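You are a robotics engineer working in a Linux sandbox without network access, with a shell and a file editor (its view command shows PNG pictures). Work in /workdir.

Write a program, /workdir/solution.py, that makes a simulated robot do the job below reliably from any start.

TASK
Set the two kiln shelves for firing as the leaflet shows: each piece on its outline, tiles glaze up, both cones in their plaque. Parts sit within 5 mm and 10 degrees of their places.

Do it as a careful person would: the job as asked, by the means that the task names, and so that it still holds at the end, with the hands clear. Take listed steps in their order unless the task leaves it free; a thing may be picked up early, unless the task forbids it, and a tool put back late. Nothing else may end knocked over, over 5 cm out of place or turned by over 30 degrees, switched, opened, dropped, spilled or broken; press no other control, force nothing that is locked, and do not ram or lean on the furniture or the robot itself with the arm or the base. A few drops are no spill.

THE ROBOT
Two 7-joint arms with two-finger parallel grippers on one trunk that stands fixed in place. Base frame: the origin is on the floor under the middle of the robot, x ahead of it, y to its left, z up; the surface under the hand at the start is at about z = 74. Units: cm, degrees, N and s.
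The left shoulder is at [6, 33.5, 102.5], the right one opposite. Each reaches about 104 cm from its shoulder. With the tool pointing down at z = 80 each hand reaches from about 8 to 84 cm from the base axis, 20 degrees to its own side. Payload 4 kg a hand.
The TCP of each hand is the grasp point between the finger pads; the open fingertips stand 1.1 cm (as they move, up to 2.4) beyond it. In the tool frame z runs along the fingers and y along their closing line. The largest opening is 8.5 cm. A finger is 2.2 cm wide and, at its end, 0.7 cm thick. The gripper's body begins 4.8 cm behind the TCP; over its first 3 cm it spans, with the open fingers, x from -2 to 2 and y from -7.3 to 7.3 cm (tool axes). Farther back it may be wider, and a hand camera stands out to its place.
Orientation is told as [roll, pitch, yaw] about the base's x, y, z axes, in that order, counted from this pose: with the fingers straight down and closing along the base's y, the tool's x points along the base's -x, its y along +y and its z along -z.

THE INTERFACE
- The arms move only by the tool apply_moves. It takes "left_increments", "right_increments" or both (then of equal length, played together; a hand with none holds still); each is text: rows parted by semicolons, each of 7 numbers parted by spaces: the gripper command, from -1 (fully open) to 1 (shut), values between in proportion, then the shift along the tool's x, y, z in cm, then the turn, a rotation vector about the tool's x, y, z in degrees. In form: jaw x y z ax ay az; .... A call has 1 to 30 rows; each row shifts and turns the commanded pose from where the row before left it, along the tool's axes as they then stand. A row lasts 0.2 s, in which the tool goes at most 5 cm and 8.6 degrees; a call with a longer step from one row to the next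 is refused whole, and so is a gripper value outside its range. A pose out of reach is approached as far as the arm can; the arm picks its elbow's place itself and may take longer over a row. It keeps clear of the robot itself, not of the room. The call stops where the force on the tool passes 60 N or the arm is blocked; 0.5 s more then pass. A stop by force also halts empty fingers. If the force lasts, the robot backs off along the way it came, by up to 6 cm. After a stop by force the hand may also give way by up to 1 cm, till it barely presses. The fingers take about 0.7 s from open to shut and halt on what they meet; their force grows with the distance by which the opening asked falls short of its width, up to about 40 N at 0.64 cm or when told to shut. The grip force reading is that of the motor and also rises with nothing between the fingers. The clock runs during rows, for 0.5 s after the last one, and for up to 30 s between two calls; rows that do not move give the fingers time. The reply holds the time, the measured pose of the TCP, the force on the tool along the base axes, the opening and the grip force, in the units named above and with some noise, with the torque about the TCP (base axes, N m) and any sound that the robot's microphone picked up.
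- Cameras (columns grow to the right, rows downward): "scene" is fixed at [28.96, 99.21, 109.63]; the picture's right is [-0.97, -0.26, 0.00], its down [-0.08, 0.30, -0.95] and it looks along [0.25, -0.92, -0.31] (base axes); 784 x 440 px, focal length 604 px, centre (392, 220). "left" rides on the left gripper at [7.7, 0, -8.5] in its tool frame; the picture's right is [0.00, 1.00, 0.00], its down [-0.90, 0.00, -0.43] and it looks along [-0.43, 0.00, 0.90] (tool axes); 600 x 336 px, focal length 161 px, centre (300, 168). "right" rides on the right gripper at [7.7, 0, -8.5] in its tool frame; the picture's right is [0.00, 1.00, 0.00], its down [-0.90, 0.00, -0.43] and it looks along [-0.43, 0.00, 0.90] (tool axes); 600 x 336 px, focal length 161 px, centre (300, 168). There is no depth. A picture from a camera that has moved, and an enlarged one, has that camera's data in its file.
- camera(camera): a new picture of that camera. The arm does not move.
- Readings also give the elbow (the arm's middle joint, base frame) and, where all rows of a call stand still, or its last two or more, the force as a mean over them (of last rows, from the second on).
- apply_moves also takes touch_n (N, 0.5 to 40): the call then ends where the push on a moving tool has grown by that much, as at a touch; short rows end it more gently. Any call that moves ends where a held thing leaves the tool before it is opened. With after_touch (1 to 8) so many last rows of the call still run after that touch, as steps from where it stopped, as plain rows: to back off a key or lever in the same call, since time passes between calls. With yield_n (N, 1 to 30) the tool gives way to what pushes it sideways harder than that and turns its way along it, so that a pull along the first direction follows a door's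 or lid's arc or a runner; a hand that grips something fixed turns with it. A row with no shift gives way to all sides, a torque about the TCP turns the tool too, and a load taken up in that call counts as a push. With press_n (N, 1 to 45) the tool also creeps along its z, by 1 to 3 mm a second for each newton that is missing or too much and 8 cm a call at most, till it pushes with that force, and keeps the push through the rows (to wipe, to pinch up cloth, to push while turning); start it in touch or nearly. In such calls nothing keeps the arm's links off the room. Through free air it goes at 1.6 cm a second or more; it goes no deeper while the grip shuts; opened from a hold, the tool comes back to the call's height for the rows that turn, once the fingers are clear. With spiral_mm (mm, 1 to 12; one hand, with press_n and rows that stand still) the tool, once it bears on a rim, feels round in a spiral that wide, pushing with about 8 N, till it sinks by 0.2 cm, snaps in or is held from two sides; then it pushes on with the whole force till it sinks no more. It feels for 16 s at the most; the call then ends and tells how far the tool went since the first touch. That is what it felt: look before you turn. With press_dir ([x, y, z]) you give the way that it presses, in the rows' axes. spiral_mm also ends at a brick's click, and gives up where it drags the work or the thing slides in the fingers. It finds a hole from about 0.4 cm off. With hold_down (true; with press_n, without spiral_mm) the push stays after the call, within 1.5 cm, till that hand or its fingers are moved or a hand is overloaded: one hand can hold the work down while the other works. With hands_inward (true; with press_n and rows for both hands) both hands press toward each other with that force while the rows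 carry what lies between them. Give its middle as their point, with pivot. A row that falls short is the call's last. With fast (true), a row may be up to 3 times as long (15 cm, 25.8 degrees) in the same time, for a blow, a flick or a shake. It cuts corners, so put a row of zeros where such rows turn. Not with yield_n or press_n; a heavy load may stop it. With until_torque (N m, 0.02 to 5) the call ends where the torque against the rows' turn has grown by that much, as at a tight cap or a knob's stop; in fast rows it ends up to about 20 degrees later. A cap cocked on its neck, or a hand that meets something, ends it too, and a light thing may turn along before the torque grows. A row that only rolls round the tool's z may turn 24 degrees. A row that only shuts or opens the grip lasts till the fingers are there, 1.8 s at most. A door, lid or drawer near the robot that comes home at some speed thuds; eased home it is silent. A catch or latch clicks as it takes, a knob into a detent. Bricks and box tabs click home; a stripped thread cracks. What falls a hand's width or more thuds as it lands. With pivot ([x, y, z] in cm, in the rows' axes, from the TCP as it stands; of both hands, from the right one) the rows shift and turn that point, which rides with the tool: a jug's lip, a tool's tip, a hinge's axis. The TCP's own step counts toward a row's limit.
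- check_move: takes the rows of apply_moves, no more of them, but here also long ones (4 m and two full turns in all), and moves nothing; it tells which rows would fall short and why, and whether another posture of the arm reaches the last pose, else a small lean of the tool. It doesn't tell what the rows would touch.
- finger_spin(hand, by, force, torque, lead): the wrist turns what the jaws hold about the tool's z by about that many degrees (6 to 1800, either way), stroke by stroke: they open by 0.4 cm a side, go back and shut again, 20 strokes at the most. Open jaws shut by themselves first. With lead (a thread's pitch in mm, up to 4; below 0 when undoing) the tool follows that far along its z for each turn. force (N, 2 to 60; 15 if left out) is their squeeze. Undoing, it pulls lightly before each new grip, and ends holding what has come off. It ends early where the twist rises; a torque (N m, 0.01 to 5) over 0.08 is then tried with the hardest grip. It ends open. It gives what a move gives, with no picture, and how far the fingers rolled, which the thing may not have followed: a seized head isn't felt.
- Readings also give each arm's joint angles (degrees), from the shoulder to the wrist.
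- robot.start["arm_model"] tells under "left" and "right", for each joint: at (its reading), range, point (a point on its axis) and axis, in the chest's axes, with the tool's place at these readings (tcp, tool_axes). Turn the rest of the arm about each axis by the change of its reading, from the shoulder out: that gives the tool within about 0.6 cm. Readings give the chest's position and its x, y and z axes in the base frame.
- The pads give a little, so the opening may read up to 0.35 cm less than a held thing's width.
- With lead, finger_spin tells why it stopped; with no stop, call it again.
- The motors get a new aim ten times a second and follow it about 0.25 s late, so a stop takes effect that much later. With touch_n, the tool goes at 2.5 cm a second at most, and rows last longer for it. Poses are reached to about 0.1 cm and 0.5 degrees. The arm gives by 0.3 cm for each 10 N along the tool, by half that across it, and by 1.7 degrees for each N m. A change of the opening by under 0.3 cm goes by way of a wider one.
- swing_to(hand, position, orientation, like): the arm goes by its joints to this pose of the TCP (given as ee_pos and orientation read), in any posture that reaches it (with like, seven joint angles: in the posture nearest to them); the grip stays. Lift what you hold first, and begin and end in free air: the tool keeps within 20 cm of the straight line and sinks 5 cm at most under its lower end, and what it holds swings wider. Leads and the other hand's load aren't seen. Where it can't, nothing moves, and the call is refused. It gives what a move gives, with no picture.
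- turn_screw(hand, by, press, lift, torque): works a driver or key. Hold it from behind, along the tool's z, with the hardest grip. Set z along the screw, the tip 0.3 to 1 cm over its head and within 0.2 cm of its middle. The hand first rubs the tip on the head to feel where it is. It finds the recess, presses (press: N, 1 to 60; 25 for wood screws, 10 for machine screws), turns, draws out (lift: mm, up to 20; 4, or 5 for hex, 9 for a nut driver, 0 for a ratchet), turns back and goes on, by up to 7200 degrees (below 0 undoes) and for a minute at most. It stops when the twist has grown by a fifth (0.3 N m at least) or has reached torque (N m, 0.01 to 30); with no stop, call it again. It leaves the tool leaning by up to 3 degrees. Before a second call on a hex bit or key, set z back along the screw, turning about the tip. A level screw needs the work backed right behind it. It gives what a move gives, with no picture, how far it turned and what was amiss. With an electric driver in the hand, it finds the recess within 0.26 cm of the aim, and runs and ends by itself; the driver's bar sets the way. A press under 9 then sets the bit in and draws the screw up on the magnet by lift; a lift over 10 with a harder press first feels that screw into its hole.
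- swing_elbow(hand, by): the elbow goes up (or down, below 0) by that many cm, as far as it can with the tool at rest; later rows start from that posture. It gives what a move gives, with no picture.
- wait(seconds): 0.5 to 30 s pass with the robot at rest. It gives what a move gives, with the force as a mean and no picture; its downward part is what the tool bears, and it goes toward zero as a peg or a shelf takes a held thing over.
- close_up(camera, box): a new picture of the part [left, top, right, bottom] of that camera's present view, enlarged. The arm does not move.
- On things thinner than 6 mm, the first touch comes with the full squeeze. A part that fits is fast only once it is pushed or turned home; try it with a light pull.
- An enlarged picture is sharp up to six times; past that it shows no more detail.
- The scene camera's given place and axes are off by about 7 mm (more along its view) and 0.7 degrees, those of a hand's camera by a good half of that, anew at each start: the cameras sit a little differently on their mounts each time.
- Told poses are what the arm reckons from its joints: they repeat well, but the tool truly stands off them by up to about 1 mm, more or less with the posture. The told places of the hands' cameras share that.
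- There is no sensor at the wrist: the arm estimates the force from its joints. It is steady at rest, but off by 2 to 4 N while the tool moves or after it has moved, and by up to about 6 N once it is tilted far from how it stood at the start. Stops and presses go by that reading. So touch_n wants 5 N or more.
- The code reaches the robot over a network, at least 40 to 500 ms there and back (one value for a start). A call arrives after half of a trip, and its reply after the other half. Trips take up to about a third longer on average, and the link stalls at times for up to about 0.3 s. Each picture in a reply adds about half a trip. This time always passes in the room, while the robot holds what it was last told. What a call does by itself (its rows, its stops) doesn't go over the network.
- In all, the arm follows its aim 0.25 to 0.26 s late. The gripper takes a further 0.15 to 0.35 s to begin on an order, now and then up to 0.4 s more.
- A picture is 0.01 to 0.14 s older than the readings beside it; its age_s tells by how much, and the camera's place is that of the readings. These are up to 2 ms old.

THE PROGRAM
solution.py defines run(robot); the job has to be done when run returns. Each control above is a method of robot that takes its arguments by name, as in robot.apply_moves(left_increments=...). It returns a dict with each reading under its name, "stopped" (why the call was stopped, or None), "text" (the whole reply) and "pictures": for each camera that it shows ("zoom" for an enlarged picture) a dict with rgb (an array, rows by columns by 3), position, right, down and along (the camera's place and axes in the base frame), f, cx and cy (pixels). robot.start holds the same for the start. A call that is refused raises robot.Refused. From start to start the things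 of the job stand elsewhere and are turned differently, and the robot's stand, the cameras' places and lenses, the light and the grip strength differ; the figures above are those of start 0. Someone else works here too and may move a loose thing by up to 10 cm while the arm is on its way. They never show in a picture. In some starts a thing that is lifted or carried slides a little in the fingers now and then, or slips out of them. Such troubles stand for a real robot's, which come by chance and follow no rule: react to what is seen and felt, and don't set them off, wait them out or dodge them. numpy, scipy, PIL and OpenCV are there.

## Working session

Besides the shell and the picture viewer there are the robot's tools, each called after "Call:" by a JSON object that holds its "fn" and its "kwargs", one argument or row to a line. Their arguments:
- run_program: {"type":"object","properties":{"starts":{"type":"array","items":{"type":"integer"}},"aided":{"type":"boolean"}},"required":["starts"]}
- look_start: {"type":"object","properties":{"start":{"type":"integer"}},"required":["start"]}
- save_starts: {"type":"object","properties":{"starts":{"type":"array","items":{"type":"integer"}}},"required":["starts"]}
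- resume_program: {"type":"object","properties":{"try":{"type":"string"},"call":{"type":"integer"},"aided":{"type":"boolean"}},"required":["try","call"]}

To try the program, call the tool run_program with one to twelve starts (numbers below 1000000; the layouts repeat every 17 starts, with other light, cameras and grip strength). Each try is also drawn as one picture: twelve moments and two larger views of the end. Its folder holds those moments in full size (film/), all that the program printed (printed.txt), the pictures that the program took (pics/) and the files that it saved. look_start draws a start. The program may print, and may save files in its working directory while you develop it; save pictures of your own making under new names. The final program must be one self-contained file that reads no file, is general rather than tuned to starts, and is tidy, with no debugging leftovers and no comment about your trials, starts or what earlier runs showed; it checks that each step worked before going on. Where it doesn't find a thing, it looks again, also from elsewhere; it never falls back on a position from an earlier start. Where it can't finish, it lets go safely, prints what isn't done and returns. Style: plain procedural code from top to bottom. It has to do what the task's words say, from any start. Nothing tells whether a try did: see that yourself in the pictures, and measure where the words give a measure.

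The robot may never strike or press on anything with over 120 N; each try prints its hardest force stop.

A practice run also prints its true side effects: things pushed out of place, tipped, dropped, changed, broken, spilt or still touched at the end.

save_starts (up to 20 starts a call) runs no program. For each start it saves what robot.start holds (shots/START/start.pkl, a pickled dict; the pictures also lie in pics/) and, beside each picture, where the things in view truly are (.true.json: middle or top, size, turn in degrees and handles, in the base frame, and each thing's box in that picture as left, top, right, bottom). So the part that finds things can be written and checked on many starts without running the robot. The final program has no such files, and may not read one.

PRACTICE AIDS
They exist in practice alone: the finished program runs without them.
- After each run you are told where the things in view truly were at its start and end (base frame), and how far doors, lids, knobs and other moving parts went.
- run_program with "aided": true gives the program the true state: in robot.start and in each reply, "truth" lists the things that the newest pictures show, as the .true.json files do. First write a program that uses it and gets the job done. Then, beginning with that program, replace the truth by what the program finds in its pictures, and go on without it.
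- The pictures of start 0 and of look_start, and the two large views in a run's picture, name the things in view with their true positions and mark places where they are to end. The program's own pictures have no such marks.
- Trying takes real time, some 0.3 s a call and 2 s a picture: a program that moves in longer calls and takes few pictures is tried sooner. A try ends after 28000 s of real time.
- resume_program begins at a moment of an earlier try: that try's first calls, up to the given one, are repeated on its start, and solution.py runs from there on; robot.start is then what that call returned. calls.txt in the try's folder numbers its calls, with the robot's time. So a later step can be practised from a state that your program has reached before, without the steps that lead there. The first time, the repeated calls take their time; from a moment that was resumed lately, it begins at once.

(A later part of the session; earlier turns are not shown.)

```bash
cd /workdir; cat src/p3_move.py src/p4_see.py
```

```text
# ---------------------------------------------------------------- moving the arms

def take_readings(reply):
    for hand, arm in ARMS.items():
        arm["at"] = pose(*reply[hand + "_ee_pos"], *reply[hand + "_orientation"][::-1]) @ pose(pitch=180)
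        arm["gap"] = reply[hand + "_finger_gap"]
        arm["force"] = np.array(reply[hand + "_contact_force"])
        arm["joints"] = reply[hand + "_joint angles"]
        arm["elbow"] = np.array(reply[hand + "_elbow"])


def shoulder(hand):
    return np.array([6.0, 33.5 * SIDE[hand], 102.5])


def raised_elbow(hand, T):
    """Where the wrist is for this tool pose, and the elbow at its highest."""
    wrist = T[:3, 3] - WRIST_TO_TCP * T[:3, 2]
    span = norm(wrist - shoulder(hand))
    along = (wrist - shoulder(hand)) / span
    over = UP - along * along[2]
    cosine = min(1, (UPPER_ARM ** 2 + span ** 2 - FOREARM ** 2) / (2 * UPPER_ARM * span))
    return wrist, shoulder(hand) + UPPER_ARM * (cosine * along + np.sqrt(1 - cosine ** 2) * over / norm(over))


def strain(hand, T, leeway=0.0):
    """A cost for how near this pose takes the arm to the ends of its joints; infinite beyond them."""
    wrist, elbow = raised_elbow(hand, T)
    span = norm(wrist - shoulder(hand))
    forearm = (wrist - elbow) / norm(wrist - elbow)
    outward = heading(bearing(wrist - shoulder(hand)))
    inward = outward * forearm[2] - UP * (forearm @ outward)
    bend = np.degrees(np.arctan2(inward @ T[:3, 2], forearm @ T[:3, 2]))
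    turn = abs(bearing(forearm @ T[:3, :3]))
    if not (27 - leeway < span < 72 + leeway / 2 and 8 - 10 * leeway < bend < 112 and turn < 155 + 5 * leeway):
        return np.inf
    if any(np.abs(T - missed).max() < 1 and np.abs(T - missed)[:3, :3].max() < 0.1 for missed in ARMS[hand]["missed"]):
        return np.inf
    return max(0, span - 67, 33 - span) + max(0, 25 - bend, bend - 100) / 4 + (turn / 90) ** 3


def leg(hand, A, B, pace=1.0):
    """The poses, one for each row, from A to B. The hand turns the way that its last joint allows."""
    a, b = tool_numbers(A), tool_numbers(B)
    for numbers, T in ((a, A), (b, B)):
        outward = bearing(raised_elbow(hand, T)[0] - shoulder(hand))
        if apart(T, ARMS[hand]["aim"]).max() < 1:
            outward -= SIDE[hand] * ARMS[hand]["joints"][6]
        numbers[3] = outward + wrap(numbers[3] - outward)
    if abs(wrap(b[3] - a[3])) < 15:
        b[3] = a[3] + wrap(b[3] - a[3])
    rows = int(np.ceil(max(norm(b[:3] - a[:3]) / 4.8, norm(b[3:] - a[3:]) / 7.5, 0.01) / pace))
    return [tool_pose(*(a + (b - a) * (k + 1) / rows)) for k in range(rows)]


def through(hand, *poses, pace=1.0):
    """The rows from where the hand is through these poses."""
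    stops = [ARMS[hand]["aim"], *poses]
    return [T for A, B in zip(stops, stops[1:]) for T in leg(hand, A, B, pace)]


def rows_text(hand, path):
    arm = ARMS[hand]
    jaw = np.clip(1 - 2 * arm["asked"] / FULL_GAP, -1, 1)
    steps = [untwist(inv(A) @ B) for A, B in zip([arm["aim"], *path], path)]
    return ";".join(" ".join(f"{v:.4f}" for v in [jaw, *step]) for step in steps)


def play(robot, paths, **options):
    """Move each hand along its path. Tells whether all of them got to the end."""
    for first in range(0, max(map(len, paths.values())), 30):
        parts = {hand: path[first:first + 30] for hand, path in paths.items()}
        reply = robot.apply_moves(**{hand + "_increments": rows_text(hand, part) for hand, part in parts.items()}, **options)
        take_readings(reply)
        cut_short = bool(reply["stopped"]) or "out of reach" in reply["text"]
        for hand, part in parts.items():
            arm = ARMS[hand]
            if hand + " hand out of reach" in reply["text"]:
                arm["missed"].append(paths[hand][-1])
            share = 1 if cut_short else 0 if len(paths) == 2 else 0.3
            arm["aim"] = part[-1] @ twist(share * untwist(inv(part[-1]) @ arm["at"]))
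        if cut_short:
            return False
    return True


def go(robot, hand, *poses, pace=1.0, **options):
    return play(robot, {hand: through(hand, *poses, pace=pace)}, **options)


def set_gap(robot, hand, gap):
    ARMS[hand]["asked"] = gap
    return play(robot, {hand: [ARMS[hand]["aim"]] * 3})


def gaps_to(solids, things):
    """How near the solids come to each of the things."""
    if not things:
        return np.zeros(0)
    gaps = distances(solids, [s for thing in things for s in thing["bulk"]]).min(axis=0)
    return np.minimum.reduceat(gaps, np.cumsum([0] + [len(thing["bulk"]) for thing in things[:-1]]))


def way_cost(hand, stops, gap):
    """A cost for going through these poses, which grows steeply when the way is tight or out of reach."""
    path = [T for A, B in zip(stops, stops[1:]) for T in leg(hand, A, B, 0.5)]
    effort = np.minimum([strain(hand, T, leeway=1) for T in path], 40).max()
    room = 1.5
    for T in path:
        body = hand_at(T, gap) + placed(T, ARMS[hand]["load"])
        room = min([room, *gaps_to(body, THINGS)])
        if room < 0.1:
            break
    return effort + 100 * (1.5 - room) + 0.05 * len(path)


def travel(robot, hand, goal, gap=None):
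    """Rise no higher than is needed to clear everything, cross over, and come down to the goal."""
    arm = ARMS[hand]
    start = arm["aim"]
    arm["asked"] = arm["asked"] if gap is None else gap
    middle = (start[:3, 3] + goal[:3, 3]) / 2
    easy = shoulder(hand) + 58 * heading(bearing(middle - shoulder(hand)))
    detours = [[], [(start, middle)], [(goal, middle)], [(start, easy), (goal, easy)]]
    lowest = max(goal[2, 3], min(start[2, 3], TABLE["z"] + 18))
    best, least = None, np.inf
    for rise, detour in product((0, 1.5, 3, 4.5, 6, 8, 11, 15), detours):
        if rise + 2 * len(detour) < least:
            spots = [(start, start[:3, 3]), *detour, (goal, goal[:3, 3])]
            stops = [moved(T, np.r_[spot[:2], lowest + rise] - T[:3, 3]) for T, spot in spots]
            if start[2, 3] > stops[0][2, 3]:
                stops[0] = start
            cost = rise + 2 * len(detour) + way_cost(hand, stops, max(arm["asked"], arm["gap"]))
            if cost < least:
                best, least = stops, cost
    return go(robot, hand, best[0], *best, goal, goal)


def park(robot, hand):
    rest = tool_pose(34, 58 * SIDE[hand], TABLE["z"] + 24, 0)
    if apart(ARMS[hand]["aim"], rest)[0] > 2:
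        travel(robot, hand, rest)


def lift_elbow(robot, hand):
    sag = raised_elbow(hand, ARMS[hand]["at"])[1][2] - ARMS[hand]["elbow"][2]
    if sag > 1.5:
        take_readings(robot.swing_elbow(hand=hand, by=float(sag)))


def take_turn(robot, hand):
    """Get the other hand out of the way, and this arm's elbow up."""
    park(robot, "left" if hand == "right" else "right")
    lift_elbow(robot, hand)


# ---------------------------------------------------------------- pictures, and fitting forms to their edges

def make_view(hand, picture):
    arm, told = ARMS[hand], np.eye(4)
    axes = np.c_[picture["right"], picture["down"], picture["along"]]
    told[:3] = np.c_[Rotation.from_matrix(axes).as_matrix(), picture["position"]]
    arm["at"] = told @ inv(arm.setdefault("camera", inv(arm["at"]) @ told))
    hands = [s for a in ARMS.values() for s in hand_at(a["at"], a["gap"])[:-1 if a is arm else None]]
    return {"hand": hand, "told": told, "hands": hands, "f": picture["f"],
            "centre": np.array([picture["cx"], picture["cy"]]) - 0.5,
            "image": cv2.GaussianBlur(np.asarray(picture["rgb"], np.float32), (0, 0), 0.9)}


def look(robot, hand):
    return make_view(hand, robot.camera(camera=hand)["pictures"][hand])


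def look_closely(robot, hand, solids):
    """An enlarged picture of these solids."""
    whole = {**ARMS[hand]["first view"], "told": ARMS[hand]["at"] @ ARMS[hand]["camera"]}
    size = np.array(whole["image"].shape[1::-1])
    uv = project(whole, np.vstack([s["corners"] for s in solids])).clip(0, size)
    half = size / 2 * np.clip(((np.ptp(uv, axis=0) + 30) / size).max(), 0.3, 1)
    middle = np.clip((uv.min(axis=0) + uv.max(axis=0)) / 2, half, size - half)
    box = [int(round(v)) for v in (*(middle - half), *(middle + half))]
    return make_view(hand, robot.close_up(camera=hand, box=box)["pictures"]["zoom"])


def eye(view):
    return view["told"] @ ARMS[view["hand"]]["mount"]


def project(view, points):
    local = carry(inv(eye(view)), points)
    return view["centre"] + view["f"] * local[..., :2] / np.maximum(local[..., 2:], 0.1)


def cast(view, pixel, z):
    """Where the ray through this pixel meets the level z."""
    E = eye(view)
    ray = E[:3, :3] @ np.r_[(pixel - view["centre"]) / view["f"], 1]
    return E[:3, 3] + ray * (z - E[2, 3]) / min(ray[2], -0.02)


def sample(image, pixels):
    flat = pixels.reshape(-1, pixels.shape[-2], 2).astype(np.float32)
    return cv2.remap(image, flat, None, cv2.INTER_LINEAR, borderMode=cv2.BORDER_REPLICATE).reshape(pixels.shape[:-1] + image.shape[2:])


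def hidden(origin, points, solids, grow):
    """Which points lie behind the solids, grown by that much, as seen from the origin."""
    planes = np.vstack([s["planes"] for s in solids])
    firsts = np.cumsum([0] + [len(s["planes"]) for s in solids[:-1]])
    rate = (points - origin) @ planes[:, :3].T
    t = (grow - planes[:, :3] @ origin - planes[:, 3]) / np.where(np.abs(rate) < 1e-9, 1e-9, rate)
    enter = np.maximum.reduceat(np.where(rate < 0, t, 0), firsts, axis=1)
    leave = np.minimum.reduceat(np.where(rate >= 0, t, 1), firsts, axis=1)
    return (np.maximum(enter, 0) < np.minimum(leave, 1)).any(axis=1)


def in_sight(view, points, screens=()):
    uv = project(view, points)
    inside = np.all((uv > 6) & (uv < np.array(view["image"].shape[1::-1]) - 7), axis=1)
    return inside & ~hidden(eye(view)[:3, 3], points, [*view["hands"], *screens], 0.08)


def find_edges(view, form, T, reach, screens=()):
    """For each visible edge point, the strongest edge or drawn line within `reach` cm across it."""
    points, origin = carry(T, form["points"]), eye(view)[:3, 3]
    tested = np.where(form["sort"][:, None] == "bevel", 2 * points - origin, points)
    seen = in_sight(view, points, screens) & ~hidden(origin, tested, placed(T, form["opaque"]), -0.01)
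    if seen.sum() < 3:
        return None
    points = points[seen]
    uv = project(view, points)
    way = project(view, points + 0.01 * form["ways"][seen] @ T[:3, :3].T) - uv
    normal = way[:, ::-1] * [1, -1] / np.maximum(norm(way, axis=1, keepdims=True), 1e-9)
    scale = carry(inv(eye(view)), points)[:, 2] / view["f"]
    span = np.maximum(reach / scale, 1.5)
    steps = np.arange(-np.ceil(span.max()) - 2, np.ceil(span.max()) + 2.1, 0.5)
    profile = sample(view["image"], uv[:, None] + normal[:, None] * steps[:, None])
    change, sort = profile[:, 4:-2] - profile[:, 2:-4], form["sort"][seen, None]
    edge_on = np.abs(((project(view, points + 0.7 * T[:3, 2]) - uv) * normal).sum(axis=1, keepdims=True)) < 2.5
    step = norm(change, axis=2) * (edge_on | (sort != np.where(change.sum(axis=2) > 0, "foot", "rim")))
    line = (profile[:, 6:] + profile[:, :-6] - 2 * profile[:, 3:-3]).mean(axis=2)
    response = np.where(sort == "line", line, step)
    offsets, inner = steps[4:-4], response[:, 1:-1]
    peaks = (inner >= response[:, :-2]) & (inner > response[:, 2:]) & (np.abs(offsets) <= span[:, None])
    merit = peaks * np.sqrt(np.maximum(inner, 0)) * np.exp(-(offsets / span[:, None]) ** 2)
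    best = merit.argmax(axis=1)
    a, b, c = (response[np.arange(len(best)), best + k] for k in range(3))
    offset = offsets[best] + 0.25 * np.clip((a - c) / np.minimum(a - 2 * b + c, -1e-6), -1, 1)
    return {"view": view, "points": form["points"][seen], "seen": seen, "pixels": uv + normal * offset[:, None],
            "normal": normal * scale[:, None], "weight": (merit.max(axis=1) > 0) * np.clip((b - 2) / 10, 0, 1)}


def misses(found, T):
    """How far, in cm, the form's edges at this pose lie from those found."""
    return np.concatenate([((project(e["view"], carry(T, e["points"])) - e["pixels"]) * e["normal"]).sum(axis=1)
                           for e in found])


def solve(residuals, weight, x, spread, noise):
    """Robust least squares, each unknown drawn toward zero according to its spread."""
    free = np.flatnonzero(spread)
    prior = 1 / np.asarray(spread, float)[free] ** 2
    for _ in range(2):
        r = residuals(x)
        J = np.array([(residuals(x + 0.01 * np.eye(len(x))[k]) - r) / 0.01 for k in free]).T
        w = weight / (1 + (r / noise) ** 2) / 0.1 ** 2
        x[free] -= np.linalg.solve(J.T @ (J * w[:, None]) + np.diag(prior), J.T @ (w * r) + prior * x[free])
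    return x


LEVEL = (1, 1, 0, 0, 0, 15)


def refine(views, kind, T, screens=(), spread=LEVEL, frame=None, reaches=(0.45, 0.3, 0.2, 0.12, 0.1)):
    """Fit a pose to the edges, as far as `spread` frees each shift and turn along the frame's axes.

    Returns it with the share of the visible edge points that agree."""
    frame = pose(*T[:3, 3]) if frame is None else frame
    start, x = inv(frame) @ T, np.zeros(6)
    for reach in reaches:
        found = [e for e in (find_edges(v, FORMS[kind], frame @ twist(x) @ start, reach, screens) for v in views) if e]
        if sum(len(e["weight"]) for e in found) < 12:
            return T, 0.0
        weight = np.concatenate([e["weight"] for e in found])
        x = solve(lambda y: misses(found, frame @ twist(y) @ start), weight, x, spread, reach / 2)
    T = frame @ twist(x) @ start
    allowed = np.maximum(0.075, 0.7 * np.concatenate([norm(e["normal"], axis=1) for e in found]))
    return T, np.mean((np.abs(misses(found, T)) < allowed) & (weight > 0.25))


def refine_widely(views, kind, T, spread, screens=()):
    """The best of the fits begun at this pose and round about it."""
    best = T, 0.0
    for x, y in product((0, 1.1, -1.1), repeat=2):
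        fit = refine(views, kind, T @ pose(x, y), screens, spread, reaches=(1, 0.7, 0.4, 0.2, 0.1))
        best = max(best, fit, key=lambda fit: fit[1])
        if best[1] > 0.88:
            break
    return best


def refine_finely(views, kind, T, screens=()):
    """A level fit that does not rest on a wrong edge close beside the right one."""
    best = refine(views, kind, T, screens)
    turn = np.degrees(0.2 / radius_of(kind))
    for _ in range(2):
        around = best[0]
        for x, y, yaw in np.vstack([np.eye(3), -np.eye(3)]) * [0.2, 0.2, turn] if 0.3 < best[1] < 0.96 else ():
            fit = refine(views, kind, around @ pose(x, y, 0, yaw), screens, reaches=(0.12, 0.1, 0.1))
            best = fit if fit[1] > best[1] + 0.01 else best
        if best[0] is around:
            break
    return best


def fit_mount(views, shelf):
    """Fit how the camera really sits on its hand, and the shelf's pose. Tells whether all the views then agree."""
    arm, kind, start, x = ARMS[views[0]["hand"]], shelf["kind"], shelf["T"], np.zeros(10)

    def apply(y):
        arm["mount"] = twist(y[:6])
        return start @ pose(*y[6:])

    poses = [refine_widely([view], kind, apply(x), (1, 1, 1, 1, 1, 3))[0] for view in views]
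    for reach, noise in ((0.15, 2), (0.3, 0.15), (0.2, 0.1), (0.12, 0.06), (0.1, 0.05)):
        found = [e for e in (find_edges(view, FORMS[kind], T, reach) for view, T in zip(views, poses)) if e]
        weight = np.concatenate([e["weight"] for e in found])
        x = solve(lambda y: misses(found, apply(y)), weight, x, [0.5] * 3 + [0.6] * 3 + [5, 5, 1, 5], noise)
        poses = [apply(x)] * len(views)
    set_pose(shelf, poses[0])
    fits = [refine([view], kind, shelf["T"]) for view in views]
    LOG.append(("mount", x.round(2), [(apart(T, shelf["T"])[0].round(2), share.round(2)) for T, share in fits]))
    return all(share > 0.7 and apart(T, shelf["T"])[0] < 0.25 for T, share in fits)
```

```bash
cd /workdir; cat src/p5_find.py src/p6_plan.py
```

```text
# ---------------------------------------------------------------- finding things

def paint(view, corner_sets, grow=0):
    """The pixels covered by the convex hulls of these sets of corners."""
    mask = np.zeros(view["image"].shape[:2], np.uint8)
    back = inv(eye(view))
    for corners in corner_sets:
        local = carry(back, corners)
        ahead, behind = local[local[:, 2] > 0.5], local[local[:, 2] <= 0.5, None]
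        if len(ahead):
            cuts = ahead + (behind - ahead) * (0.5 - ahead[:, 2:]) / (behind - ahead)[..., 2:]
            local = np.vstack([ahead, cuts.reshape(-1, 3)])
            uv = view["centre"] + view["f"] * local[:, :2] / local[:, 2:]
            cv2.fillConvexPoly(mask, cv2.convexHull(np.int32(uv * 8)), 255, cv2.LINE_AA, 3)
    return cv2.dilate(mask, np.ones((2 * grow + 1,) * 2, np.uint8)) > 250


def cover(view, solids, grow=0):
    return paint(view, [s["corners"] for s in solids], grow)


def silhouette(view, kind, T, grow=0):
    return paint(view, [carry(T, corners) for corners in FORMS[kind]["painted"]], grow)


def shelves():
    return all_of("bottom shelf") + all_of("upper shelf")


def sort_colours(view):
    """Add to the view which pixels have each kind's colour, judged against the table's."""
    spots = np.array(list(product(range(30, 78, 2), range(-50, 51, 2), [TABLE["z"]])))
    spots = spots[in_sight(view, spots, solids_of(THINGS))]
    if len(spots) > 10:
        TABLE[view["hand"]] = np.median(sample(view["image"], project(view, spots)), axis=0)
    ratio = (view["image"] + 4) / (TABLE[view["hand"]] + 4)
    grey = ratio.mean(axis=2)
    red, blue, light = (ratio[..., 0] - ratio[..., 1]) / grey, (ratio[..., 2] - ratio[..., 1]) / grey, np.log(grey)
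    hue, strength = np.degrees(np.arctan2(-blue, red)), np.hypot(red, blue)
    lit = ratio.max(axis=2) > 0.4
    warm = lit & (strength > 0.24)
    pale = (light > 0.2) & (strength < 0.35) & (light + 2 * (red - blue) > 0.5)
    pink = (light > 0.1) & (strength < 0.3) & (red > 0.05) & (red + blue > -0.01)
    for shelf in shelves():
        top = paint(view, [shelf["solids"][0]["corners"][:4]], 2)
        bare = top & pale & ~cover(view, solids_of(t for t in THINGS if t["kind"] in PIECES))
        if bare.sum() > 50:
            pink &= ~top | (red + blue > np.median((red + blue)[bare]) + 0.045)
    masks = {"hexagon": pink, "prop": warm & (hue > 58) & (hue < 90), "cone": warm & (hue > 27) & (hue < 52),
             "plaque": warm & (hue > 10) & (hue < 30), "liner": lit & (blue > 0.2) & (red > 0.05),
             "oblong": (light > 0.1) & (red < -0.05) & (blue < -0.05), "pale": pale,
             "table": (strength < 0.15) & ~pale & (light > -0.9)}
    view["colours"] = {name: cv2.medianBlur(mask.astype(np.uint8), 3) > 0 for name, mask in masks.items()}
    view["blind"] = np.pad(cover(view, view["hands"], 2)[1:-1, 1:-1], 1, constant_values=True)
    return view


def best_rectangle(views, z, length, width, angles):
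    """The pose of the pale rectangle that stands out best on the level z, and how well (up to 2)."""
    xs, ys = np.arange(20, 98, 0.5), np.arange(-65, 65, 0.5)
    grid = np.stack(np.meshgrid(xs, ys, [z], indexing="ij"), axis=-1)[:, :, 0]
    votes = [sample(np.float32((2 * v["colours"]["pale"] - 1) * ~v["blind"]), project(v, grid)) for v in views]
    plan = np.sum(votes, axis=0) / np.maximum(np.abs(votes).sum(axis=0), 1)
    offsets = np.dstack(np.mgrid[-50:51, -50:51]) * 0.5
    fits = []
    for angle in angles:
        u, v = offsets @ heading(angle)[:2], offsets @ heading(angle + 90)[:2]
        out = np.maximum(np.abs(u) - length / 2, np.abs(v) - width / 2)
        inside, around = (out < 0) & (out > -3), (out > 0) & (out < 2)
        score = cv2.filter2D(plan, -1, inside / inside.sum() - around / around.sum(), borderType=cv2.BORDER_CONSTANT)
        i, k = np.unravel_index(score.argmax(), score.shape)
        fits.append((pose(xs[i], ys[k], z, angle), score[i, k]))
    return max(fits, key=lambda fit: fit[1])


def fit_shelf(views, kind, T, screens=()):
    """A shelf's pose near this one and on the same level, if its edges and outlines are there; else None."""
    fits = [refine_widely([v], kind, T, (1, 1, 0.5, 0, 0, 10), screens) for v in views
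            if in_sight(v, carry(T, FORMS[kind]["points"])).mean() > 0.6]
    found, share = max(fits, key=lambda fit: fit[1], default=(T, 0))
    return moved(found, (T[2, 3] - found[2, 3]) * UP) if share > 0.45 else None


def find_shelf(views, kind, foot):
    """The pose of a shelf whose underside is at that level, or None."""
    length, width, height = FORMS[kind]["size"]
    return fit_shelf(views, kind, moved(best_rectangle(views, foot + height, length, width, range(0, 180, 3))[0], -height * UP))


def find_leaflet(views):
    """The pose at which the card's edges stand out best against the table, or None."""
    form, spots, fits = FORMS["leaflet"], np.array(list(product(range(66, 96), range(-28, 29), [TABLE["z"]]))), []
    inward = 0.8 * np.cross([-0.87, 0, 0.5], form["ways"])
    lights = [np.where(view["blind"], np.nan, np.log(view["image"].mean(axis=2) + 4)) for view in views]
    for yaw in range(-14, 15, 2):
        sides = [spots[:, None] + carry(pose(yaw=yaw), form["points"] + way * inward) for way in (1, -1)]
        contrast = [np.subtract(*(sample(light, project(view, side)) for side in sides)) for view, light in zip(views, lights)]
        score = np.nansum(np.clip(np.hstack(contrast) / 0.4, -1, 1), axis=1) / len(inward)
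        fits.append((pose(*spots[score.argmax()], yaw), score.max()))
    T, score = max(fits, key=lambda fit: fit[1])
    LOG.append(("leaflet", score))
    return T if score > 0.9 else None


def floor_at(point):
    """The level of what a piece would lie on here."""
    tops = [levels(s["solids"])[1] for s in shelves()
            if np.all(np.abs(carry(inv(s["T"]), point)[:2]) < np.array(FORMS[s["kind"]]["size"][:2]) / 2)]
    return max(tops, default=TABLE["z"])


def evidence(view, kind, floor, things):
    """+1 where the picture has this kind's colour, -1 where not, 0 where one of the things may be in the way."""
    tall = [t for t in things if levels(t["solids"])[1] > floor + 0.5]
    alike = [t for t in tall if t["kind"] == kind or t["kind"] not in PIECES]
    sides = cover(view, solids_of(shelves()), 2) & ~paint(view, [s["solids"][0]["corners"][:4] for s in shelves()])
    unclear = view["blind"] | cover(view, solids_of(alike), 2) | sides
    return np.where(view["colours"][kind], 1, -1 * ~cover(view, solids_of(tall), 1)).astype(np.float32) * ~unclear


def agreement(view, kind, T, signs):
    """The share of a piece that is in plain view, and how much of that has its colour."""
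    corners = project(view, carry(T, np.vstack(FORMS[kind]["painted"])))
    if np.any(corners < 0) or np.any(corners > view["image"].shape[1::-1]):
        return 0, 0
    inside = signs[silhouette(view, kind, T)]
    return np.mean(inside != 0), np.sum(inside > 0) / max(np.sum(inside != 0), 1)


def match(view, kind, T, signs):
    """Slide the silhouette over the evidence. Gives the best pose on the same level, and its score."""
    shadow = silhouette(view, kind, T).astype(np.uint8)
    x, y, w, h = cv2.boundingRect(shadow)
    if not w:
        return T, -np.inf
    pad = max(w, h) // 2
    window = signs[max(y - pad, 0):y + h + pad, max(x - pad, 0):x + w + pad]
    scores = cv2.matchTemplate(window, np.float32(shadow[y:y + h, x:x + w]), cv2.TM_CCORR)
    _, score, _, corner = cv2.minMaxLoc(scores)
    middle = carry(T, np.vstack(FORMS[kind]["painted"]).mean(axis=0))
    shift = np.array(corner) - [min(x, pad), min(y, pad)]
    return moved(T, cast(view, project(view, middle) + shift, middle[2]) - middle), score


def fit_piece(view, kind, pixel, floor, signs, things):
    """The pose of a piece of this kind that shows at that pixel, or None."""
    form, fits = FORMS[kind], []
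    for yaw in range(0, 360 // form["turns"], 12):
        T = pose(yaw=yaw)
        middle = carry(T, np.vstack(form["painted"]).mean(axis=0))
        fits.append(match(view, kind, moved(T, cast(view, pixel, floor + middle[2]) - middle), signs))
    fits.sort(key=lambda fit: -fit[1])
    screens = solids_of(t for t in things if levels(t["solids"])[1] > floor + 0.5)
    fits = [refine([view], kind, match(view, kind, T, signs)[0], screens) for T, _ in fits[:8 if kind == "cone" else 2]]
    T, share = max(fits, key=lambda fit: fit[1] + agreement(view, kind, fit[0], signs)[1])
    plain, coloured = agreement(view, kind, T, signs)
    body = cover(view, placed(T, form["solids"]), 2)
    around = cover(view, placed(T, form["solids"]), 5) & ~body & (signs != 0)
    ground = view["colours"]["table" if floor == TABLE["z"] else "pale"] & (signs < 0)
    LOG.append((kind, T[:3, 3].round(1), np.round([plain, coloured, share, ground[around].mean() if around.any() else -1], 2)))
    if plain > 0.55 and coloured > 0.7 and share > 0.5 and ground[around].sum() > 0.5 * around.sum() \
            and abs(floor_at(T[:3, 3]) - floor) < 0.1:
        return T


LOG = []


def range_to(view, T):
    return norm(T[:3, 3] - eye(view)[:3, 3])


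def doubt_pieces(view):
    """Mark the pieces that are not where they were; measure those that are nearer than before."""
    for piece in [t for t in THINGS if t["kind"] in PIECES and range_to(view, t["T"]) < 50]:
        signs = evidence(view, piece["kind"], levels(piece["solids"])[0], others(piece))
        plain, coloured = agreement(view, piece["kind"], piece["T"], signs)
        if plain > 0.5:
            piece["lost"] = coloured < 0.5
        if plain > 0.7 and not piece["lost"] and range_to(view, piece["T"]) < 0.8 * piece["range"]:
            measure(view, piece)


def doubt_shelves(view):
    """Mark a shelf that is in plain view but whose edges are not where they were."""
    for shelf in [s for s in shelves() if range_to(view, s["T"]) < 40]:
        if in_sight(view, carry(shelf["T"], FORMS[shelf["kind"]]["points"]), screens_for(shelf)).mean() > 0.6:
            shelf["lost"] = fit_shelf([view], shelf["kind"], shelf["T"], screens_for(shelf)) is None
            LOG.append(("shelf lost", shelf["kind"])) if shelf["lost"] else 0


def find_pieces(view):
    """Add the pieces that the picture shows and that are not yet known."""
    for kind, floor in product(PIECES, [TABLE["z"]] + [levels(s["solids"])[1] for s in shelves()]):
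        known = [t for t in THINGS if not t["lost"]]
        signs = evidence(view, kind, floor, known)
        _, _, sizes, middles = cv2.connectedComponentsWithStats(cv2.morphologyEx(
            np.uint8(signs > 0), cv2.MORPH_OPEN, np.ones((3, 3), np.uint8)))
        for area, pixel in zip(sizes[1:, 4], middles[1:]):
            T = pose(*cast(view, pixel, floor + 1) - UP)
            if area < 30 or range_to(view, T) > 55 or abs(T[1, 3]) > 68 or abs(floor_at(T[:3, 3]) - floor) > 0.1:
                continue
            if 0.3 < area / max(silhouette(view, kind, T).sum(), 1) < 3.5:
                T = fit_piece(view, kind, pixel, floor, signs, known)
                if T is not None:
                    lost = [t for t in all_of(kind) if t["lost"]]
                    forget(*sorted(lost, key=lambda t: apart(t["T"], T)[0])[:1])
                    known.append(remember(kind, T, range=range_to(view, T)))
                    signs = evidence(view, kind, floor, known)


def screens_for(thing):
    return solids_of(t for t in others(thing) if not t["lost"] and levels(t["solids"])[1] > levels(thing["solids"])[0] + 0.5)


def measure(view, thing, screens=()):
    """Fit a known thing to its edges in this view. Tells whether they are there."""
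    T, share = refine_finely([view], thing["kind"], thing["T"], [*screens, *screens_for(thing)])
    LOG.append(("measure " + thing["kind"], T[:3, 3].round(2), np.round([*apart(T, thing["T"]), share], 2)))
    if share > 0.5:
        set_pose_with_load(thing, T)
        thing["range"] = range_to(view, T)
    return share > 0.5


def study(view):
    """Bring what is known up to date with this picture."""
    sort_colours(view)
    doubt_shelves(view)
    doubt_pieces(view)
    find_pieces(view)
    return view


# ---------------------------------------------------------------- choosing how to move a piece

HOVER = 6.5
APPROACH = 1.8
RELEASE = 0.6


@lru_cache(None)
def grips(kind):
    """The ways to hold a piece: the tool's pose in its frame, the width held, and a cost."""
    form, found = FORMS[kind], []
    for (facing, width), pitch, offset in product(form["holds"], (0, 12, 22, 32, 45, -12, -22, -32), form["slack"]):
        lean = np.sin(np.radians(pitch))
        tip = heading(facing) * (offset + 0.6 * lean) + (form["bite"] + 1.1 * abs(lean)) * UP
        cost = max(pitch / 8, -pitch / 5) + abs(offset) + 3 * (width - form["holds"][0][1])
        found.append({"G": tool_pose(*tip, facing, pitch) @ pose(z=-fingertip(width)), "width": width, "cost": cost})
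    return found


def all_turns(kind, T):
    turns = FORMS[kind]["turns"]
    return [T @ pose(yaw=360 * k / turns) for k in range(turns)]


def crowding(gaps, things):
    """A cost for these gaps, and the loose pieces that would first have to be moved away."""
    blockers = [thing for thing, gap in zip(things, gaps) if gap < 0.3]
    if any(thing["kind"] not in PIECES or thing["seat"] is not None for thing in blockers):
        return np.inf, []
    return 8 * np.max(1 - gaps[gaps >= 0.3], initial=0) + 30 * len(blockers), blockers


def room_at(piece, T, grip, opening, arriving):
    """The crowding of the hand, opened by that much, at the piece's pose T; if arriving, of the piece too."""
    body = placed(T, FORMS[piece["kind"]]["solids"])
    fingers = hand_at(T @ grip["G"], grip["width"] + opening)
    floor, lowest = levels(body)[0], levels(fingers)[0]
    if lowest < floor + 0.1:
        return np.inf, []
    things = [t for t in others(piece, *load_on(piece)) if levels(t["solids"])[1] > floor + 0.3
              and not (t["kind"] == SEATS[piece["kind"]][0] and levels(t["solids"])[1] < lowest and floor > t["T"][2, 3] + 0.2)]
    return crowding(gaps_to(fingers + body * arriving, things), things)


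def arm_cost(hand, T):
    return (strain(hand, T) + strain(hand, moved(T, HOVER * UP))) / 2


def best_plan(pieces, goals):
    """The cheapest way for one hand to bring one of the pieces to one of the goals (pose, cost), or None."""
    kind, options = pieces[0]["kind"], []
    for (g, grip), hand in product(enumerate(grips(kind)), SIDE):
        puts = [(cost + arm_cost(hand, goal @ grip["G"]), k) for k, (goal, cost) in enumerate(goals)]
        for p, piece in enumerate(pieces):
            pick = piece["T"] @ grip["G"]
            way = apart(ARMS[hand]["aim"], moved(pick, HOVER * UP))
            cost = grip["cost"] + arm_cost(hand, pick) + min(way @ [0.3, 0.1], 2) + way[0] / 50
            options += [(cost + put + norm(goals[k][0][:3, 3] - pick[:3, 3]) / 20, hand, p, g, k) for put, k in puts]

    @lru_cache(None)
    def picking(p, g):
        rooms = [(*room_at(pieces[p], pieces[p]["T"], grips(kind)[g], o, False), o) for o in (1.4, RELEASE)]
        return min(rooms, key=lambda room: room[0] - 2 * room[2])

    @lru_cache(None)
    def putting(p, g, k):
        return room_at(pieces[p], goals[k][0], grips(kind)[g], RELEASE, True)

    best, least = None, np.inf
    for cost, hand, p, g, k in sorted(options):
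        if cost >= least:
            break
        (near, blockers, opening), (far, more) = picking(p, g), putting(p, g, k)
        if cost + near + far < least:
            least = cost + near + far
            best = {"hand": hand, "piece": pieces[p], "grip": grips(kind)[g], "opening": opening,
                    "goal": goals[k][0], "blockers": blockers + more, "cost": least,
                    "sites": [pieces[p]["T"][:3, 3], goals[k][0][:3, 3]]}
    return best


def free_spots(piece, shunned=()):
    """Goals on the bare table that both hands reach, away from the shunned points."""
    spots = np.array(list(product(range(34, 72, 3), range(-42, 43, 3), [TABLE["z"] + 0.5])))
    gaps = np.min([(spots @ s["planes"][:, :3].T + s["planes"][:, 3]).max(axis=1)
                   for thing in others(piece) for s in thing["bulk"]], axis=0) - radius_of(piece["kind"])
    costs = np.maximum(0, 7 - gaps) * 1.5 + np.maximum(0, np.max([norm(spots - shoulder(h), axis=1) for h in SIDE], axis=0) - 68) / 3
    costs += np.where(gaps > 2, 0, np.inf)
    for point in shunned:
        costs += np.maximum(0, 20 - norm((spots - point)[:, :2], axis=1)) * 2
    goals = []
    while len(goals) < 48 and costs.min() < np.inf:
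        spot = spots[costs.argmin()]
        goals += [(pose(*spot[:2], TABLE["z"], yaw), costs.min()) for yaw in range(0, 360, 30)]
        costs[norm(spots - spot, axis=1) < 12] = np.inf
    return goals


def rakes(kind):
    """The ways to set fingertips down behind a side of a flat piece."""
    for (a, b), pitch, camera in product(ring(FORMS[kind].get("foot", [])), (5, 18, 30, 42), (1, -1)):
        side, gap, (cos, sin, _) = bearing(a + b), np.clip(norm(b - a) / 2 - 1, 0.3, 4), heading(pitch)
        tip = (a + b) / 2 + heading(side) * (0.7 + 0.75 * sin / cos + 1.1 * cos) + (0.25 + 1.1 * sin) * UP
        yield {"G": tool_pose(*tip, side + 90 - 90 * camera, camera * pitch) @ pose(z=-fingertip(gap)),
               "gap": gap, "shut": gap, "way": side + 180, "swerves": (0, 20, -20), "turn": np.eye(4), "cost": 0}


def pinches(kind):
    """The grips set on askew, so that the piece may turn as the fingers shut."""
    for grip, askew in product(grips(kind), (14, -14, 26, -26, 38, -38, 48, -48)):
        spot, (cos, sin, _) = pose(*grip["G"][:2, 3]), heading(abs(askew))
        gap = min((grip["width"] + 2.2 * sin) / cos, 2 * radius_of(kind)) + 0.8
        turn = spot @ pose(yaw=askew) @ inv(spot)
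        if gap < FULL_GAP:
            yield {"G": turn @ grip["G"], "gap": gap, "shut": grip["width"] - 1, "way": None, "swerves": (0, 35, -35),
                   "turn": turn, "cost": abs(askew) / 3 + grip["cost"] / 3}


def grip_cost(piece, T):
    """What the easiest grip on the piece would cost at this pose. Out of reach, nearer counts as better."""
    least = min(norm((T[:3, 3] - shoulder(hand))[:2]) for hand in SIDE) - 40
    least = least if least > 33 else np.inf
    costs = [(grip["cost"] + min(arm_cost(hand, T @ grip["G"]) for hand in SIDE), k)
             for k, grip in enumerate(grips(piece["kind"])) if grip["cost"] < 4.5]
    for cost, k in sorted(costs):
        if cost < least:
            least = min(least, cost + room_at(piece, T, grips(piece["kind"])[k], RELEASE, False)[0])
    return least


def plan_tow(piece):
    """How to draw a piece that no hand can lift along the table to where one can, or None."""
    kind, options = piece["kind"], []
    above = [t for t in others(piece) if levels(t["solids"])[1] > piece["T"][2, 3] + 0.3]
    for hold, hand in product([*rakes(kind), *pinches(kind)], SIDE):
        start = piece["T"] @ hold["G"]
        cost = hold["cost"] + arm_cost(hand, start)
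        if cost < np.inf and crowding(gaps_to(hand_at(start, hold["gap"]), above), above)[0] < np.inf:
            way = bearing(shoulder(hand) - start[:3, 3]) if hold["way"] is None else bearing(piece["T"][:, 0]) + hold["way"]
            for swerve, length in product(hold["swerves"], (4, 7, 10, 14, 18)):
                pull = heading(way + swerve) * length
                end = moved(piece["T"] @ hold["turn"], pull)
                options.append({**hold, "hand": hand, "start": start, "pull": pull, "end": end,
                                "sites": [start[:3, 3], end[:3, 3]],
                                "cost": cost + arm_cost(hand, moved(start, pull)) + abs(length - 7) / 3 + abs(swerve) / 10})
    best, least = None, np.inf
    for plan in sorted(options, key=lambda plan: plan["cost"])[:300]:
        if plan["cost"] + 3 < least and abs(floor_at(plan["end"][:3, 3]) - plan["end"][2, 3]) < 0.3:
            cost = plan["cost"] + grip_cost(piece, plan["end"])
            if cost < least:
                body = hand_at(plan["start"], plan["gap"]) + piece["solids"] + placed(piece["T"] @ plan["turn"], FORMS[kind]["solids"])
                near, blockers = crowding(gaps_to([solid(s["corners"], s["corners"] + plan["pull"]) for s in body], above), above)
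                if cost + near < least:
                    best, least = {**plan, "blockers": blockers}, cost + near
    return best
```

```bash
cd /workdir; cat src/p7_pieces.py
```

```text
# ---------------------------------------------------------------- looking over the table

def survey_views(robot, shift):
    """Pictures of the whole table, from places that differ by the shift."""
    for hand, side in SIDE.items():
        take_turn(robot, hand)
        for x, y, z, pitch in ((44, 13, 24, 5), (63, 13, 21, 38), (66, 42, 21, 38), (44, 42, 24, 5)):
            goal = tool_pose(x + shift / 2, side * (y - shift), TABLE["z"] + z - shift / 3, 3 * shift * side, pitch)
            travel(robot, hand, goal, FULL_GAP) if THINGS else go(robot, hand, goal)
            yield look(robot, hand)


def view_pose(hand, target, distance, turn, pitch):
    """The tool pose from which the camera, turned that far from outward, has the target well in view."""
    T = tool_pose(0, 0, 0, bearing(target - shoulder(hand)) + turn, pitch)
    return moved(T, target - carry(T @ ARMS[hand]["camera"], [0, -0.2 * distance, distance]))


def nearer_hand(point):
    return min(SIDE, key=lambda hand: norm(point - shoulder(hand)))


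def watch(robot, hand, point, distance=21, turn=0):
    """Bring the camera over that point, as nearly so turned as the arm and the room allow."""
    goals = [(view_pose(hand, point, distance + farther, turn + aside, pitch), abs(aside) / 10 + abs(pitch - 12) / 8 + farther)
             for aside, pitch, farther in product((0, 45, -45, 90, -90), (0, 12, 25, 40), (0, 6))]
    goal = min(goals, key=lambda g: g[1] + way_cost(hand, [g[0], g[0]], FULL_GAP))[0]
    take_turn(robot, hand)
    return travel(robot, hand, goal, FULL_GAP)


def calibrate(robot, hand):
    """Learn how the camera sits on the hand, from views of the nearest shelf from several sides."""
    shelf = min(shelves(), key=lambda s: norm(s["T"][:3, 3] - shoulder(hand)))
    take_turn(robot, hand)
    views = []
    for turn, pitch, distance in ((-95, 12, 24), (0, 20, 29), (0, 0, 18), (95, 12, 22)):
        goal = view_pose(hand, shelf["T"][:3, 3] + 2 * UP, distance, turn, pitch)
        if strain(hand, goal) < np.inf and travel(robot, hand, goal, FULL_GAP):
            views.append(look_closely(robot, hand, shelf["solids"]))
    return len(views) > 2 and fit_mount(views, shelf)


def survey(robot):
    """Find the shelves, the leaflet and the pieces, and calibrate both cameras."""
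    for shift in (0, 8, -8):
        views = [sort_colours(view) for view in survey_views(robot, shift)]
        forget(*THINGS)
        for kind, T in (("bottom shelf", find_shelf(views, "bottom shelf", TABLE["z"])), ("leaflet", find_leaflet(views)),
                        ("upper shelf", find_shelf(views, "upper shelf", TABLE["z"] + STAND_HEIGHT))):
            if T is not None:
                remember(kind, T)
        if len(THINGS) == 3 and all(calibrate(robot, hand) for hand in ("left", "right")):
            TABLE["z"] = the("bottom shelf")["T"][2, 3]
            set_pose(the("leaflet"), refine(views, "leaflet", the("leaflet")["T"], reaches=(1.2, 0.8, 0.5, 0.3))[0])
            remember("wall", pose(*the("leaflet")["T"][:3, 3]))
            remember("stand", moved(the("upper shelf")["T"], -STAND_HEIGHT * UP))
            for view in views:
                study(view)
            return True
    return False


def search(robot, kinds, shift):
    """Look over the table again until another loose piece of these kinds shows."""
    known = sum(len(loose(kind)) for kind in kinds)
    for view in survey_views(robot, shift):
        study(view)
        if sum(len(loose(kind)) for kind in kinds) > known:
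            return


def find_again(robot, shelf):
    """Find a shelf that may have been moved, from up to three sides."""
    kind, before, hand, views = shelf["kind"], shelf["T"], nearer_hand(shelf["T"][:3, 3]), []
    for turn, distance in ((0, 34), (60, 30), (-60, 30)):
        watch(robot, hand, before[:3, 3], distance, turn)
        views.append(sort_colours(look(robot, hand)))
        for T in (fit_shelf(views, kind, before, screens_for(shelf)), find_shelf(views, kind, before[2, 3])):
            if T is not None:
                set_pose_with_load(shelf, min(all_turns(kind, T), key=lambda P: apart(P, before)[1]))
                study(views[-1])
                shelf["lost"] = False
                return True
    return False


def shelves_in_place(robot):
    return all(find_again(robot, shelf) for shelf in shelves() if shelf["lost"])


# ---------------------------------------------------------------- picking and putting

def loose(kind):
    return [piece for piece in all_of(kind) if piece["seat"] is None and not piece["lost"]]


def empty_seats(kinds):
    taken = [(thing["kind"], thing["seat"]) for thing in THINGS if not thing["lost"]]
    return [place for place in seats_of(kinds) if place not in taken]


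def seat_poses(kind, seat):
    """The poses in which a piece sits right on that seat. The second cone leans the way of the first."""
    T = the(SEATS[kind][0])["T"] @ SEATS[kind][1][seat]
    if kind != "cone":
        return all_turns(kind, T)
    first = [cone for cone in all_of(kind) if cone["seat"] not in (None, seat) and not cone["lost"]]
    return [P for P in (T, T @ pose(yaw=180)) if all(P[:3, 0] @ cone["T"][:3, 0] > 0 for cone in first)]


def sits(piece, seat, distance, angle):
    errors = [apart(piece["T"], T) for T in seat_poses(piece["kind"], seat)]
    return any(e[0] < distance and e[1] < angle for e in errors)


def holding(hand, grip):
    return -0.6 < ARMS[hand]["gap"] - grip["width"] < 0.4


def rise(robot, hand, by=HOVER):
    T = moved(ARMS[hand]["aim"], by * UP)
    return go(robot, hand, T, T)


def let_go(robot, hand, grip):
    ARMS[hand]["load"] = []
    set_gap(robot, hand, grip["width"] + RELEASE)
    rise(robot, hand)


def confirm(robot, hand, piece):
    """Look at a piece under the hand. Gives it, measured anew, or one like it that lies there; else None."""
    kind, spot = piece["kind"], piece["T"]
    view = study(look(robot, hand))
    there = [p for p in all_of(kind) if not p["lost"] and apart(p["T"], spot)[0] < 2]
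    if there:
        close = look_closely(robot, hand, there[0]["solids"])
        if kind == "cone":
            fits = [refine([close], kind, there[0]["T"] @ pose(yaw=yaw), screens_for(there[0])) for yaw in (0, 90, 180, 270)]
            LOG.append(("cone turns", [round(f[1], 2) for f in fits]))
            set_pose(there[0], max(fits, key=lambda fit: fit[1])[0])
        if measure(close, there[0]) or measure(view, there[0]):
            return there[0], view
    forget(*there, piece)
    return None, view


def pick(robot, plan, goals):
    """Look at the piece from close above and take it. Gives the plan by which it is held, or None."""
    for _ in range(4):
        hand = plan["hand"]
        take_turn(robot, hand)
        hover = moved(plan["piece"]["T"] @ plan["grip"]["G"], HOVER * UP)
        if not travel(robot, hand, hover, plan["grip"]["width"] + 1.4):
            return None
        piece = confirm(robot, hand, plan["piece"])[0]
        plan = piece and best_plan([piece], goals)
        if not plan or plan["blockers"] or any(shelf["lost"] for shelf in shelves()):
            return None
        grip = plan["grip"]
        target = piece["T"] @ grip["G"]
        if plan["hand"] == hand and np.all(apart(moved(target, HOVER * UP), hover) < (1.5, 12)):
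            break
    else:
        return None
    arm = ARMS[hand]
    arm["asked"] = grip["width"] + plan["opening"]
    over = moved(target, HOVER * UP)
    go(robot, hand, over, over, moved(target, 1.5 * UP), target, target, touch_n=10)
    if apart(arm["at"], target)[0] < 0.35:
        set_gap(robot, hand, grip["width"] - 1.2)
        if holding(hand, grip):
            forget(piece)
            arm["load"] = placed(inv(grip["G"]), FORMS[piece["kind"]]["solids"])
            return plan
    print(f"The {piece['kind']} was not where the fingers closed; looking again.")
    let_go(robot, hand, grip)
    return None


def pose_in_hand(view, kind, G):
    """Where the held piece really is, given how it was last held; None if it is not seen in the fingers."""
    tips = ARMS[view["hand"]]["at"] @ pose(z=2)
    expected = ARMS[view["hand"]]["at"] @ inv(G)
    T, share = refine([view], kind, expected, spread=(0.4, 0.15, 0.05, 0.2, 0.3, 0.5), frame=tips)
    if share < 0.8:
        fits = [refine([view], kind, tips @ pose(x, 0, z, pitch=turn) @ inv(tips) @ expected,
                       spread=(0.8, 0.15, 0.3, 0.3, 0.3 + abs(turn) / 3, 0.5), frame=tips)
                for x, z, turn in product((-1.2, -0.6, 0, 0.6, 1.2), (0, 0.6), (-15, 0, 15))]
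        T, share = max([(T, share + 0.1), *fits], key=lambda fit: fit[1] - apart(fit[0], expected) @ [0.1, 0.01])
    LOG.append(("in hand " + kind, untwist(inv(tips) @ T @ inv(expected) @ tips).round(2), round(share, 2)))
    return T if share > 0.4 else None


def line_up(robot, hand, kind, G, support, seat):
    """Steer the held piece to just over its seat, a pose on the support. Gives how it is held, or None."""
    arm, fine = ARMS[hand], support["kind"] == "plaque"
    for _ in range(5):
        close = look_closely(robot, hand, placed(arm["at"], arm["load"]) + support["solids"] * fine)
        T = pose_in_hand(close, kind, G)
        if T is None:
            return None
        G = inv(T) @ arm["at"]
        arm["load"] = placed(inv(G), FORMS[kind]["solids"])
        if support["solids"] and not measure(close if fine else look(robot, hand), support, placed(arm["at"], arm["load"])):
            support["lost"] = True
            return None
        over = moved(support["T"] @ seat @ G, APPROACH * UP)
        if np.all(apart(over, arm["at"]) < (0.4, 4)):
            return G
        if not go(robot, hand, over, over):
            return None


def lower(robot, hand, target):
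    """Lower the held piece gently, making good on the way what the arm is off. Tells whether it got right down."""
    arm = ARMS[hand]
    if go(robot, hand, *[moved(target, 1.2 * UP)] * 2):
        arm["aim"] = arm["at"]
        go(robot, hand, *(moved(target, height * UP) for height in (1.1, 0.5, 0.2, 0, 0)), touch_n=8)
    LOG.append(("lowered to", (ARMS[hand]["at"][:3, 3] - target[:3, 3]).round(2)))
    return arm["at"][2, 3] < target[2, 3] + 0.3


def put(robot, plan, support=None):
    """Carry the held piece to its goal and set it down. Gives the piece, if it was let go there."""
    hand, kind, grip, G = plan["hand"], plan["piece"]["kind"], plan["grip"], plan["grip"]["G"]
    support = support or {"kind": "table", "T": np.eye(4), "solids": []}
    seat = inv(support["T"]) @ plan["goal"]
    for _ in range(3):
        arrived = travel(robot, hand, moved(support["T"] @ seat @ G, APPROACH * UP))
        G = line_up(robot, hand, kind, G, support, seat) if arrived and holding(hand, grip) else None
        if G is None or not holding(hand, grip):
            break
        if lower(robot, hand, support["T"] @ seat @ G):
            piece = remember(kind, support["T"] @ seat, range=np.inf)
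            let_go(robot, hand, grip)
            return piece
    if holding(hand, grip):
        set_aside_held(robot, plan)
    else:
        print(f"The {kind} slipped out of the fingers; looking for it.")
        let_go(robot, hand, grip)
        study(look(robot, hand))


def set_aside_held(robot, plan):
    """Put what the hand holds down on the bare table."""
    hand, grip, piece = plan["hand"], plan["grip"], plan["piece"]
    goals = [(cost + arm_cost(hand, T @ grip["G"]) + room_at(piece, T, grip, RELEASE, True)[0], k, T)
             for k, (T, cost) in enumerate([*free_spots(piece), (piece["T"], 5)])]
    goal = min(goals)[2]
    travel(robot, hand, moved(goal @ grip["G"], 2 * UP))
    go(robot, hand, goal @ grip["G"], touch_n=8)
    let_go(robot, hand, grip)
    remember(piece["kind"], goal, range=np.inf)


def tow(robot, piece, hand):
    """Look at the piece, set the fingers down behind it or round it, and draw it along the table."""
    watch(robot, hand, piece["T"][:3, 3])
    piece = confirm(robot, hand, piece)[0]
    plan = piece and plan_tow(piece)
    if not plan or plan["blockers"]:
        return
    hand, start, pull = plan["hand"], plan["start"], plan["pull"]
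    take_turn(robot, hand)
    if travel(robot, hand, moved(start, HOVER * UP), plan["gap"]) and go(robot, hand, start, start, touch_n=10):
        set_gap(robot, hand, plan["shut"])
        go(robot, hand, moved(start, pull), touch_n=15)
        set_gap(robot, hand, plan["gap"])
        back = -0.7 * pull / norm(pull) * (plan["shut"] == plan["gap"])
        set_pose(piece, moved(plan["end"], (ARMS[hand]["at"] - start)[:3, 3] * [1, 1, 0] - pull + back))
        go(robot, hand, moved(ARMS[hand]["aim"], back))
    rise(robot, hand)
    watch(robot, hand, piece["T"][:3, 3])
    confirm(robot, hand, piece)


def clear_way(robot, plan, depth=0):
    blocker = plan["blockers"][0]
    return depth < 3 and shift_aside(robot, blocker, free_spots(blocker, plan["sites"]), depth + 1)


def shift_aside(robot, piece, goals, depth=0):
    """Move a loose piece to one of these goals on the table, or else tow it. Tells whether anything was tried."""
    plan = best_plan([piece], goals) or plan_tow(piece)
    if not plan:
        return False
    if plan["blockers"]:
        return clear_way(robot, plan, depth)
    if "pull" in plan:
        tow(robot, piece, plan["hand"])
        return True
    plan = pick(robot, plan, goals)
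    piece = plan and put(robot, plan)
    if piece:
        confirm(robot, plan["hand"], piece)
    return True


def relay(robot, piece, goals):
    """Bring a piece that no hand can take straight to its seat to a spot from where one can."""
    spots = []
    for T, cost in free_spots(piece):
        onward = min(grip["cost"] + arm_cost(hand, T @ grip["G"]) + arm_cost(hand, goal @ grip["G"])
                     for grip, hand, (goal, _) in product(grips(piece["kind"]), SIDE, goals) if grip["cost"] < 3)
        spots += [(T, cost + onward)] * bool(onward < np.inf)
    return shift_aside(robot, piece, spots)


def check_seat(robot, hand, piece, seat):
    """Measure a piece against what it lies on, and give it the seat if it sits right."""
    piece, view = confirm(robot, hand, piece)
    if piece and measure(view, the(SEATS[piece["kind"]][0])):
        LOG.append(("seat", piece["kind"], seat, np.min([apart(piece["T"], T) for T in seat_poses(piece["kind"], seat)], axis=0).round(2)))
        piece["seat"] = seat if sits(piece, seat, 0.3, 5) else None
    if piece:
        piece["checked"] = True


def plan_seat(kind, seat):
    """The goals of a seat, the pieces that may go there, and the best plan for it."""
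    goals = [(T, 0) for T in seat_poses(kind, seat)]
    pieces = [p for p in loose(kind) if apart(p["T"], goals[0][0])[0] < 3] or loose(kind)
    return goals, pieces, best_plan(pieces, goals)


def fill_seat(robot, kind, seat):
    """One attempt at getting a piece onto this seat. Tells whether there was anything to try."""
    goals, pieces, plan = plan_seat(kind, seat)
    if sits(pieces[0], seat, 0.6, 10) and "checked" not in pieces[0]:
        hand = nearer_hand(pieces[0]["T"][:3, 3])
        watch(robot, hand, pieces[0]["T"][:3, 3])
        check_seat(robot, hand, pieces[0], seat)
        return True
    if not plan:
        return any(relay(robot, piece, goals) for piece in pieces)
    if plan["blockers"]:
        return clear_way(robot, plan)
    plan = pick(robot, plan, goals)
    piece = plan and put(robot, plan, the(SEATS[kind][0]))
    if piece:
        check_seat(robot, plan["hand"], piece, seat)
    return True


def awkward(kind):
    """Whether the next piece of this kind cannot go straight to its seat."""
    plan = loose(kind) and empty_seats([kind]) and plan_seat(*empty_seats([kind])[0])[2]
    return not plan or bool(plan["blockers"])


def fill_next(robot, kinds):
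    """One attempt at one of the empty seats of these kinds. Tells whether there was anything to try."""
    return any(loose(kind) and fill_seat(robot, kind, seat) for kind, seat in empty_seats(sorted(kinds, key=awkward)))


def inspect(robot, shelf, kinds):
    """Look at a shelf from two sides. What does not sit right on it any more loses its seat."""
    hand, views = nearer_hand(shelf["T"][:3, 3]), []
    for turn in (-45, 45):
        watch(robot, hand, shelf["T"][:3, 3] + 3 * UP, 25, turn)
        study(look(robot, hand))
        views.append(look_closely(robot, hand, shelf["solids"] + solids_of(t for t in THINGS if t["kind"] in kinds)))
    set_pose_with_load(shelf, refine_finely(views, shelf["kind"], shelf["T"], screens_for(shelf))[0])
    for piece in [p for kind in kinds for p in all_of(kind) if p["seat"] is not None]:
        T, share = refine_finely(views, piece["kind"], piece["T"], screens_for(piece))
        set_pose(piece, T)
        LOG.append(("inspect", piece["kind"], piece["seat"], round(share, 2), piece["lost"], np.min([apart(T, P) for P in seat_poses(piece["kind"], piece["seat"])], axis=0).round(2)))
        if share < 0.4 or piece["lost"] or not sits(piece, piece["seat"], 0.4, 7.5):
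            piece["seat"] = None
            piece.pop("checked", None)
```

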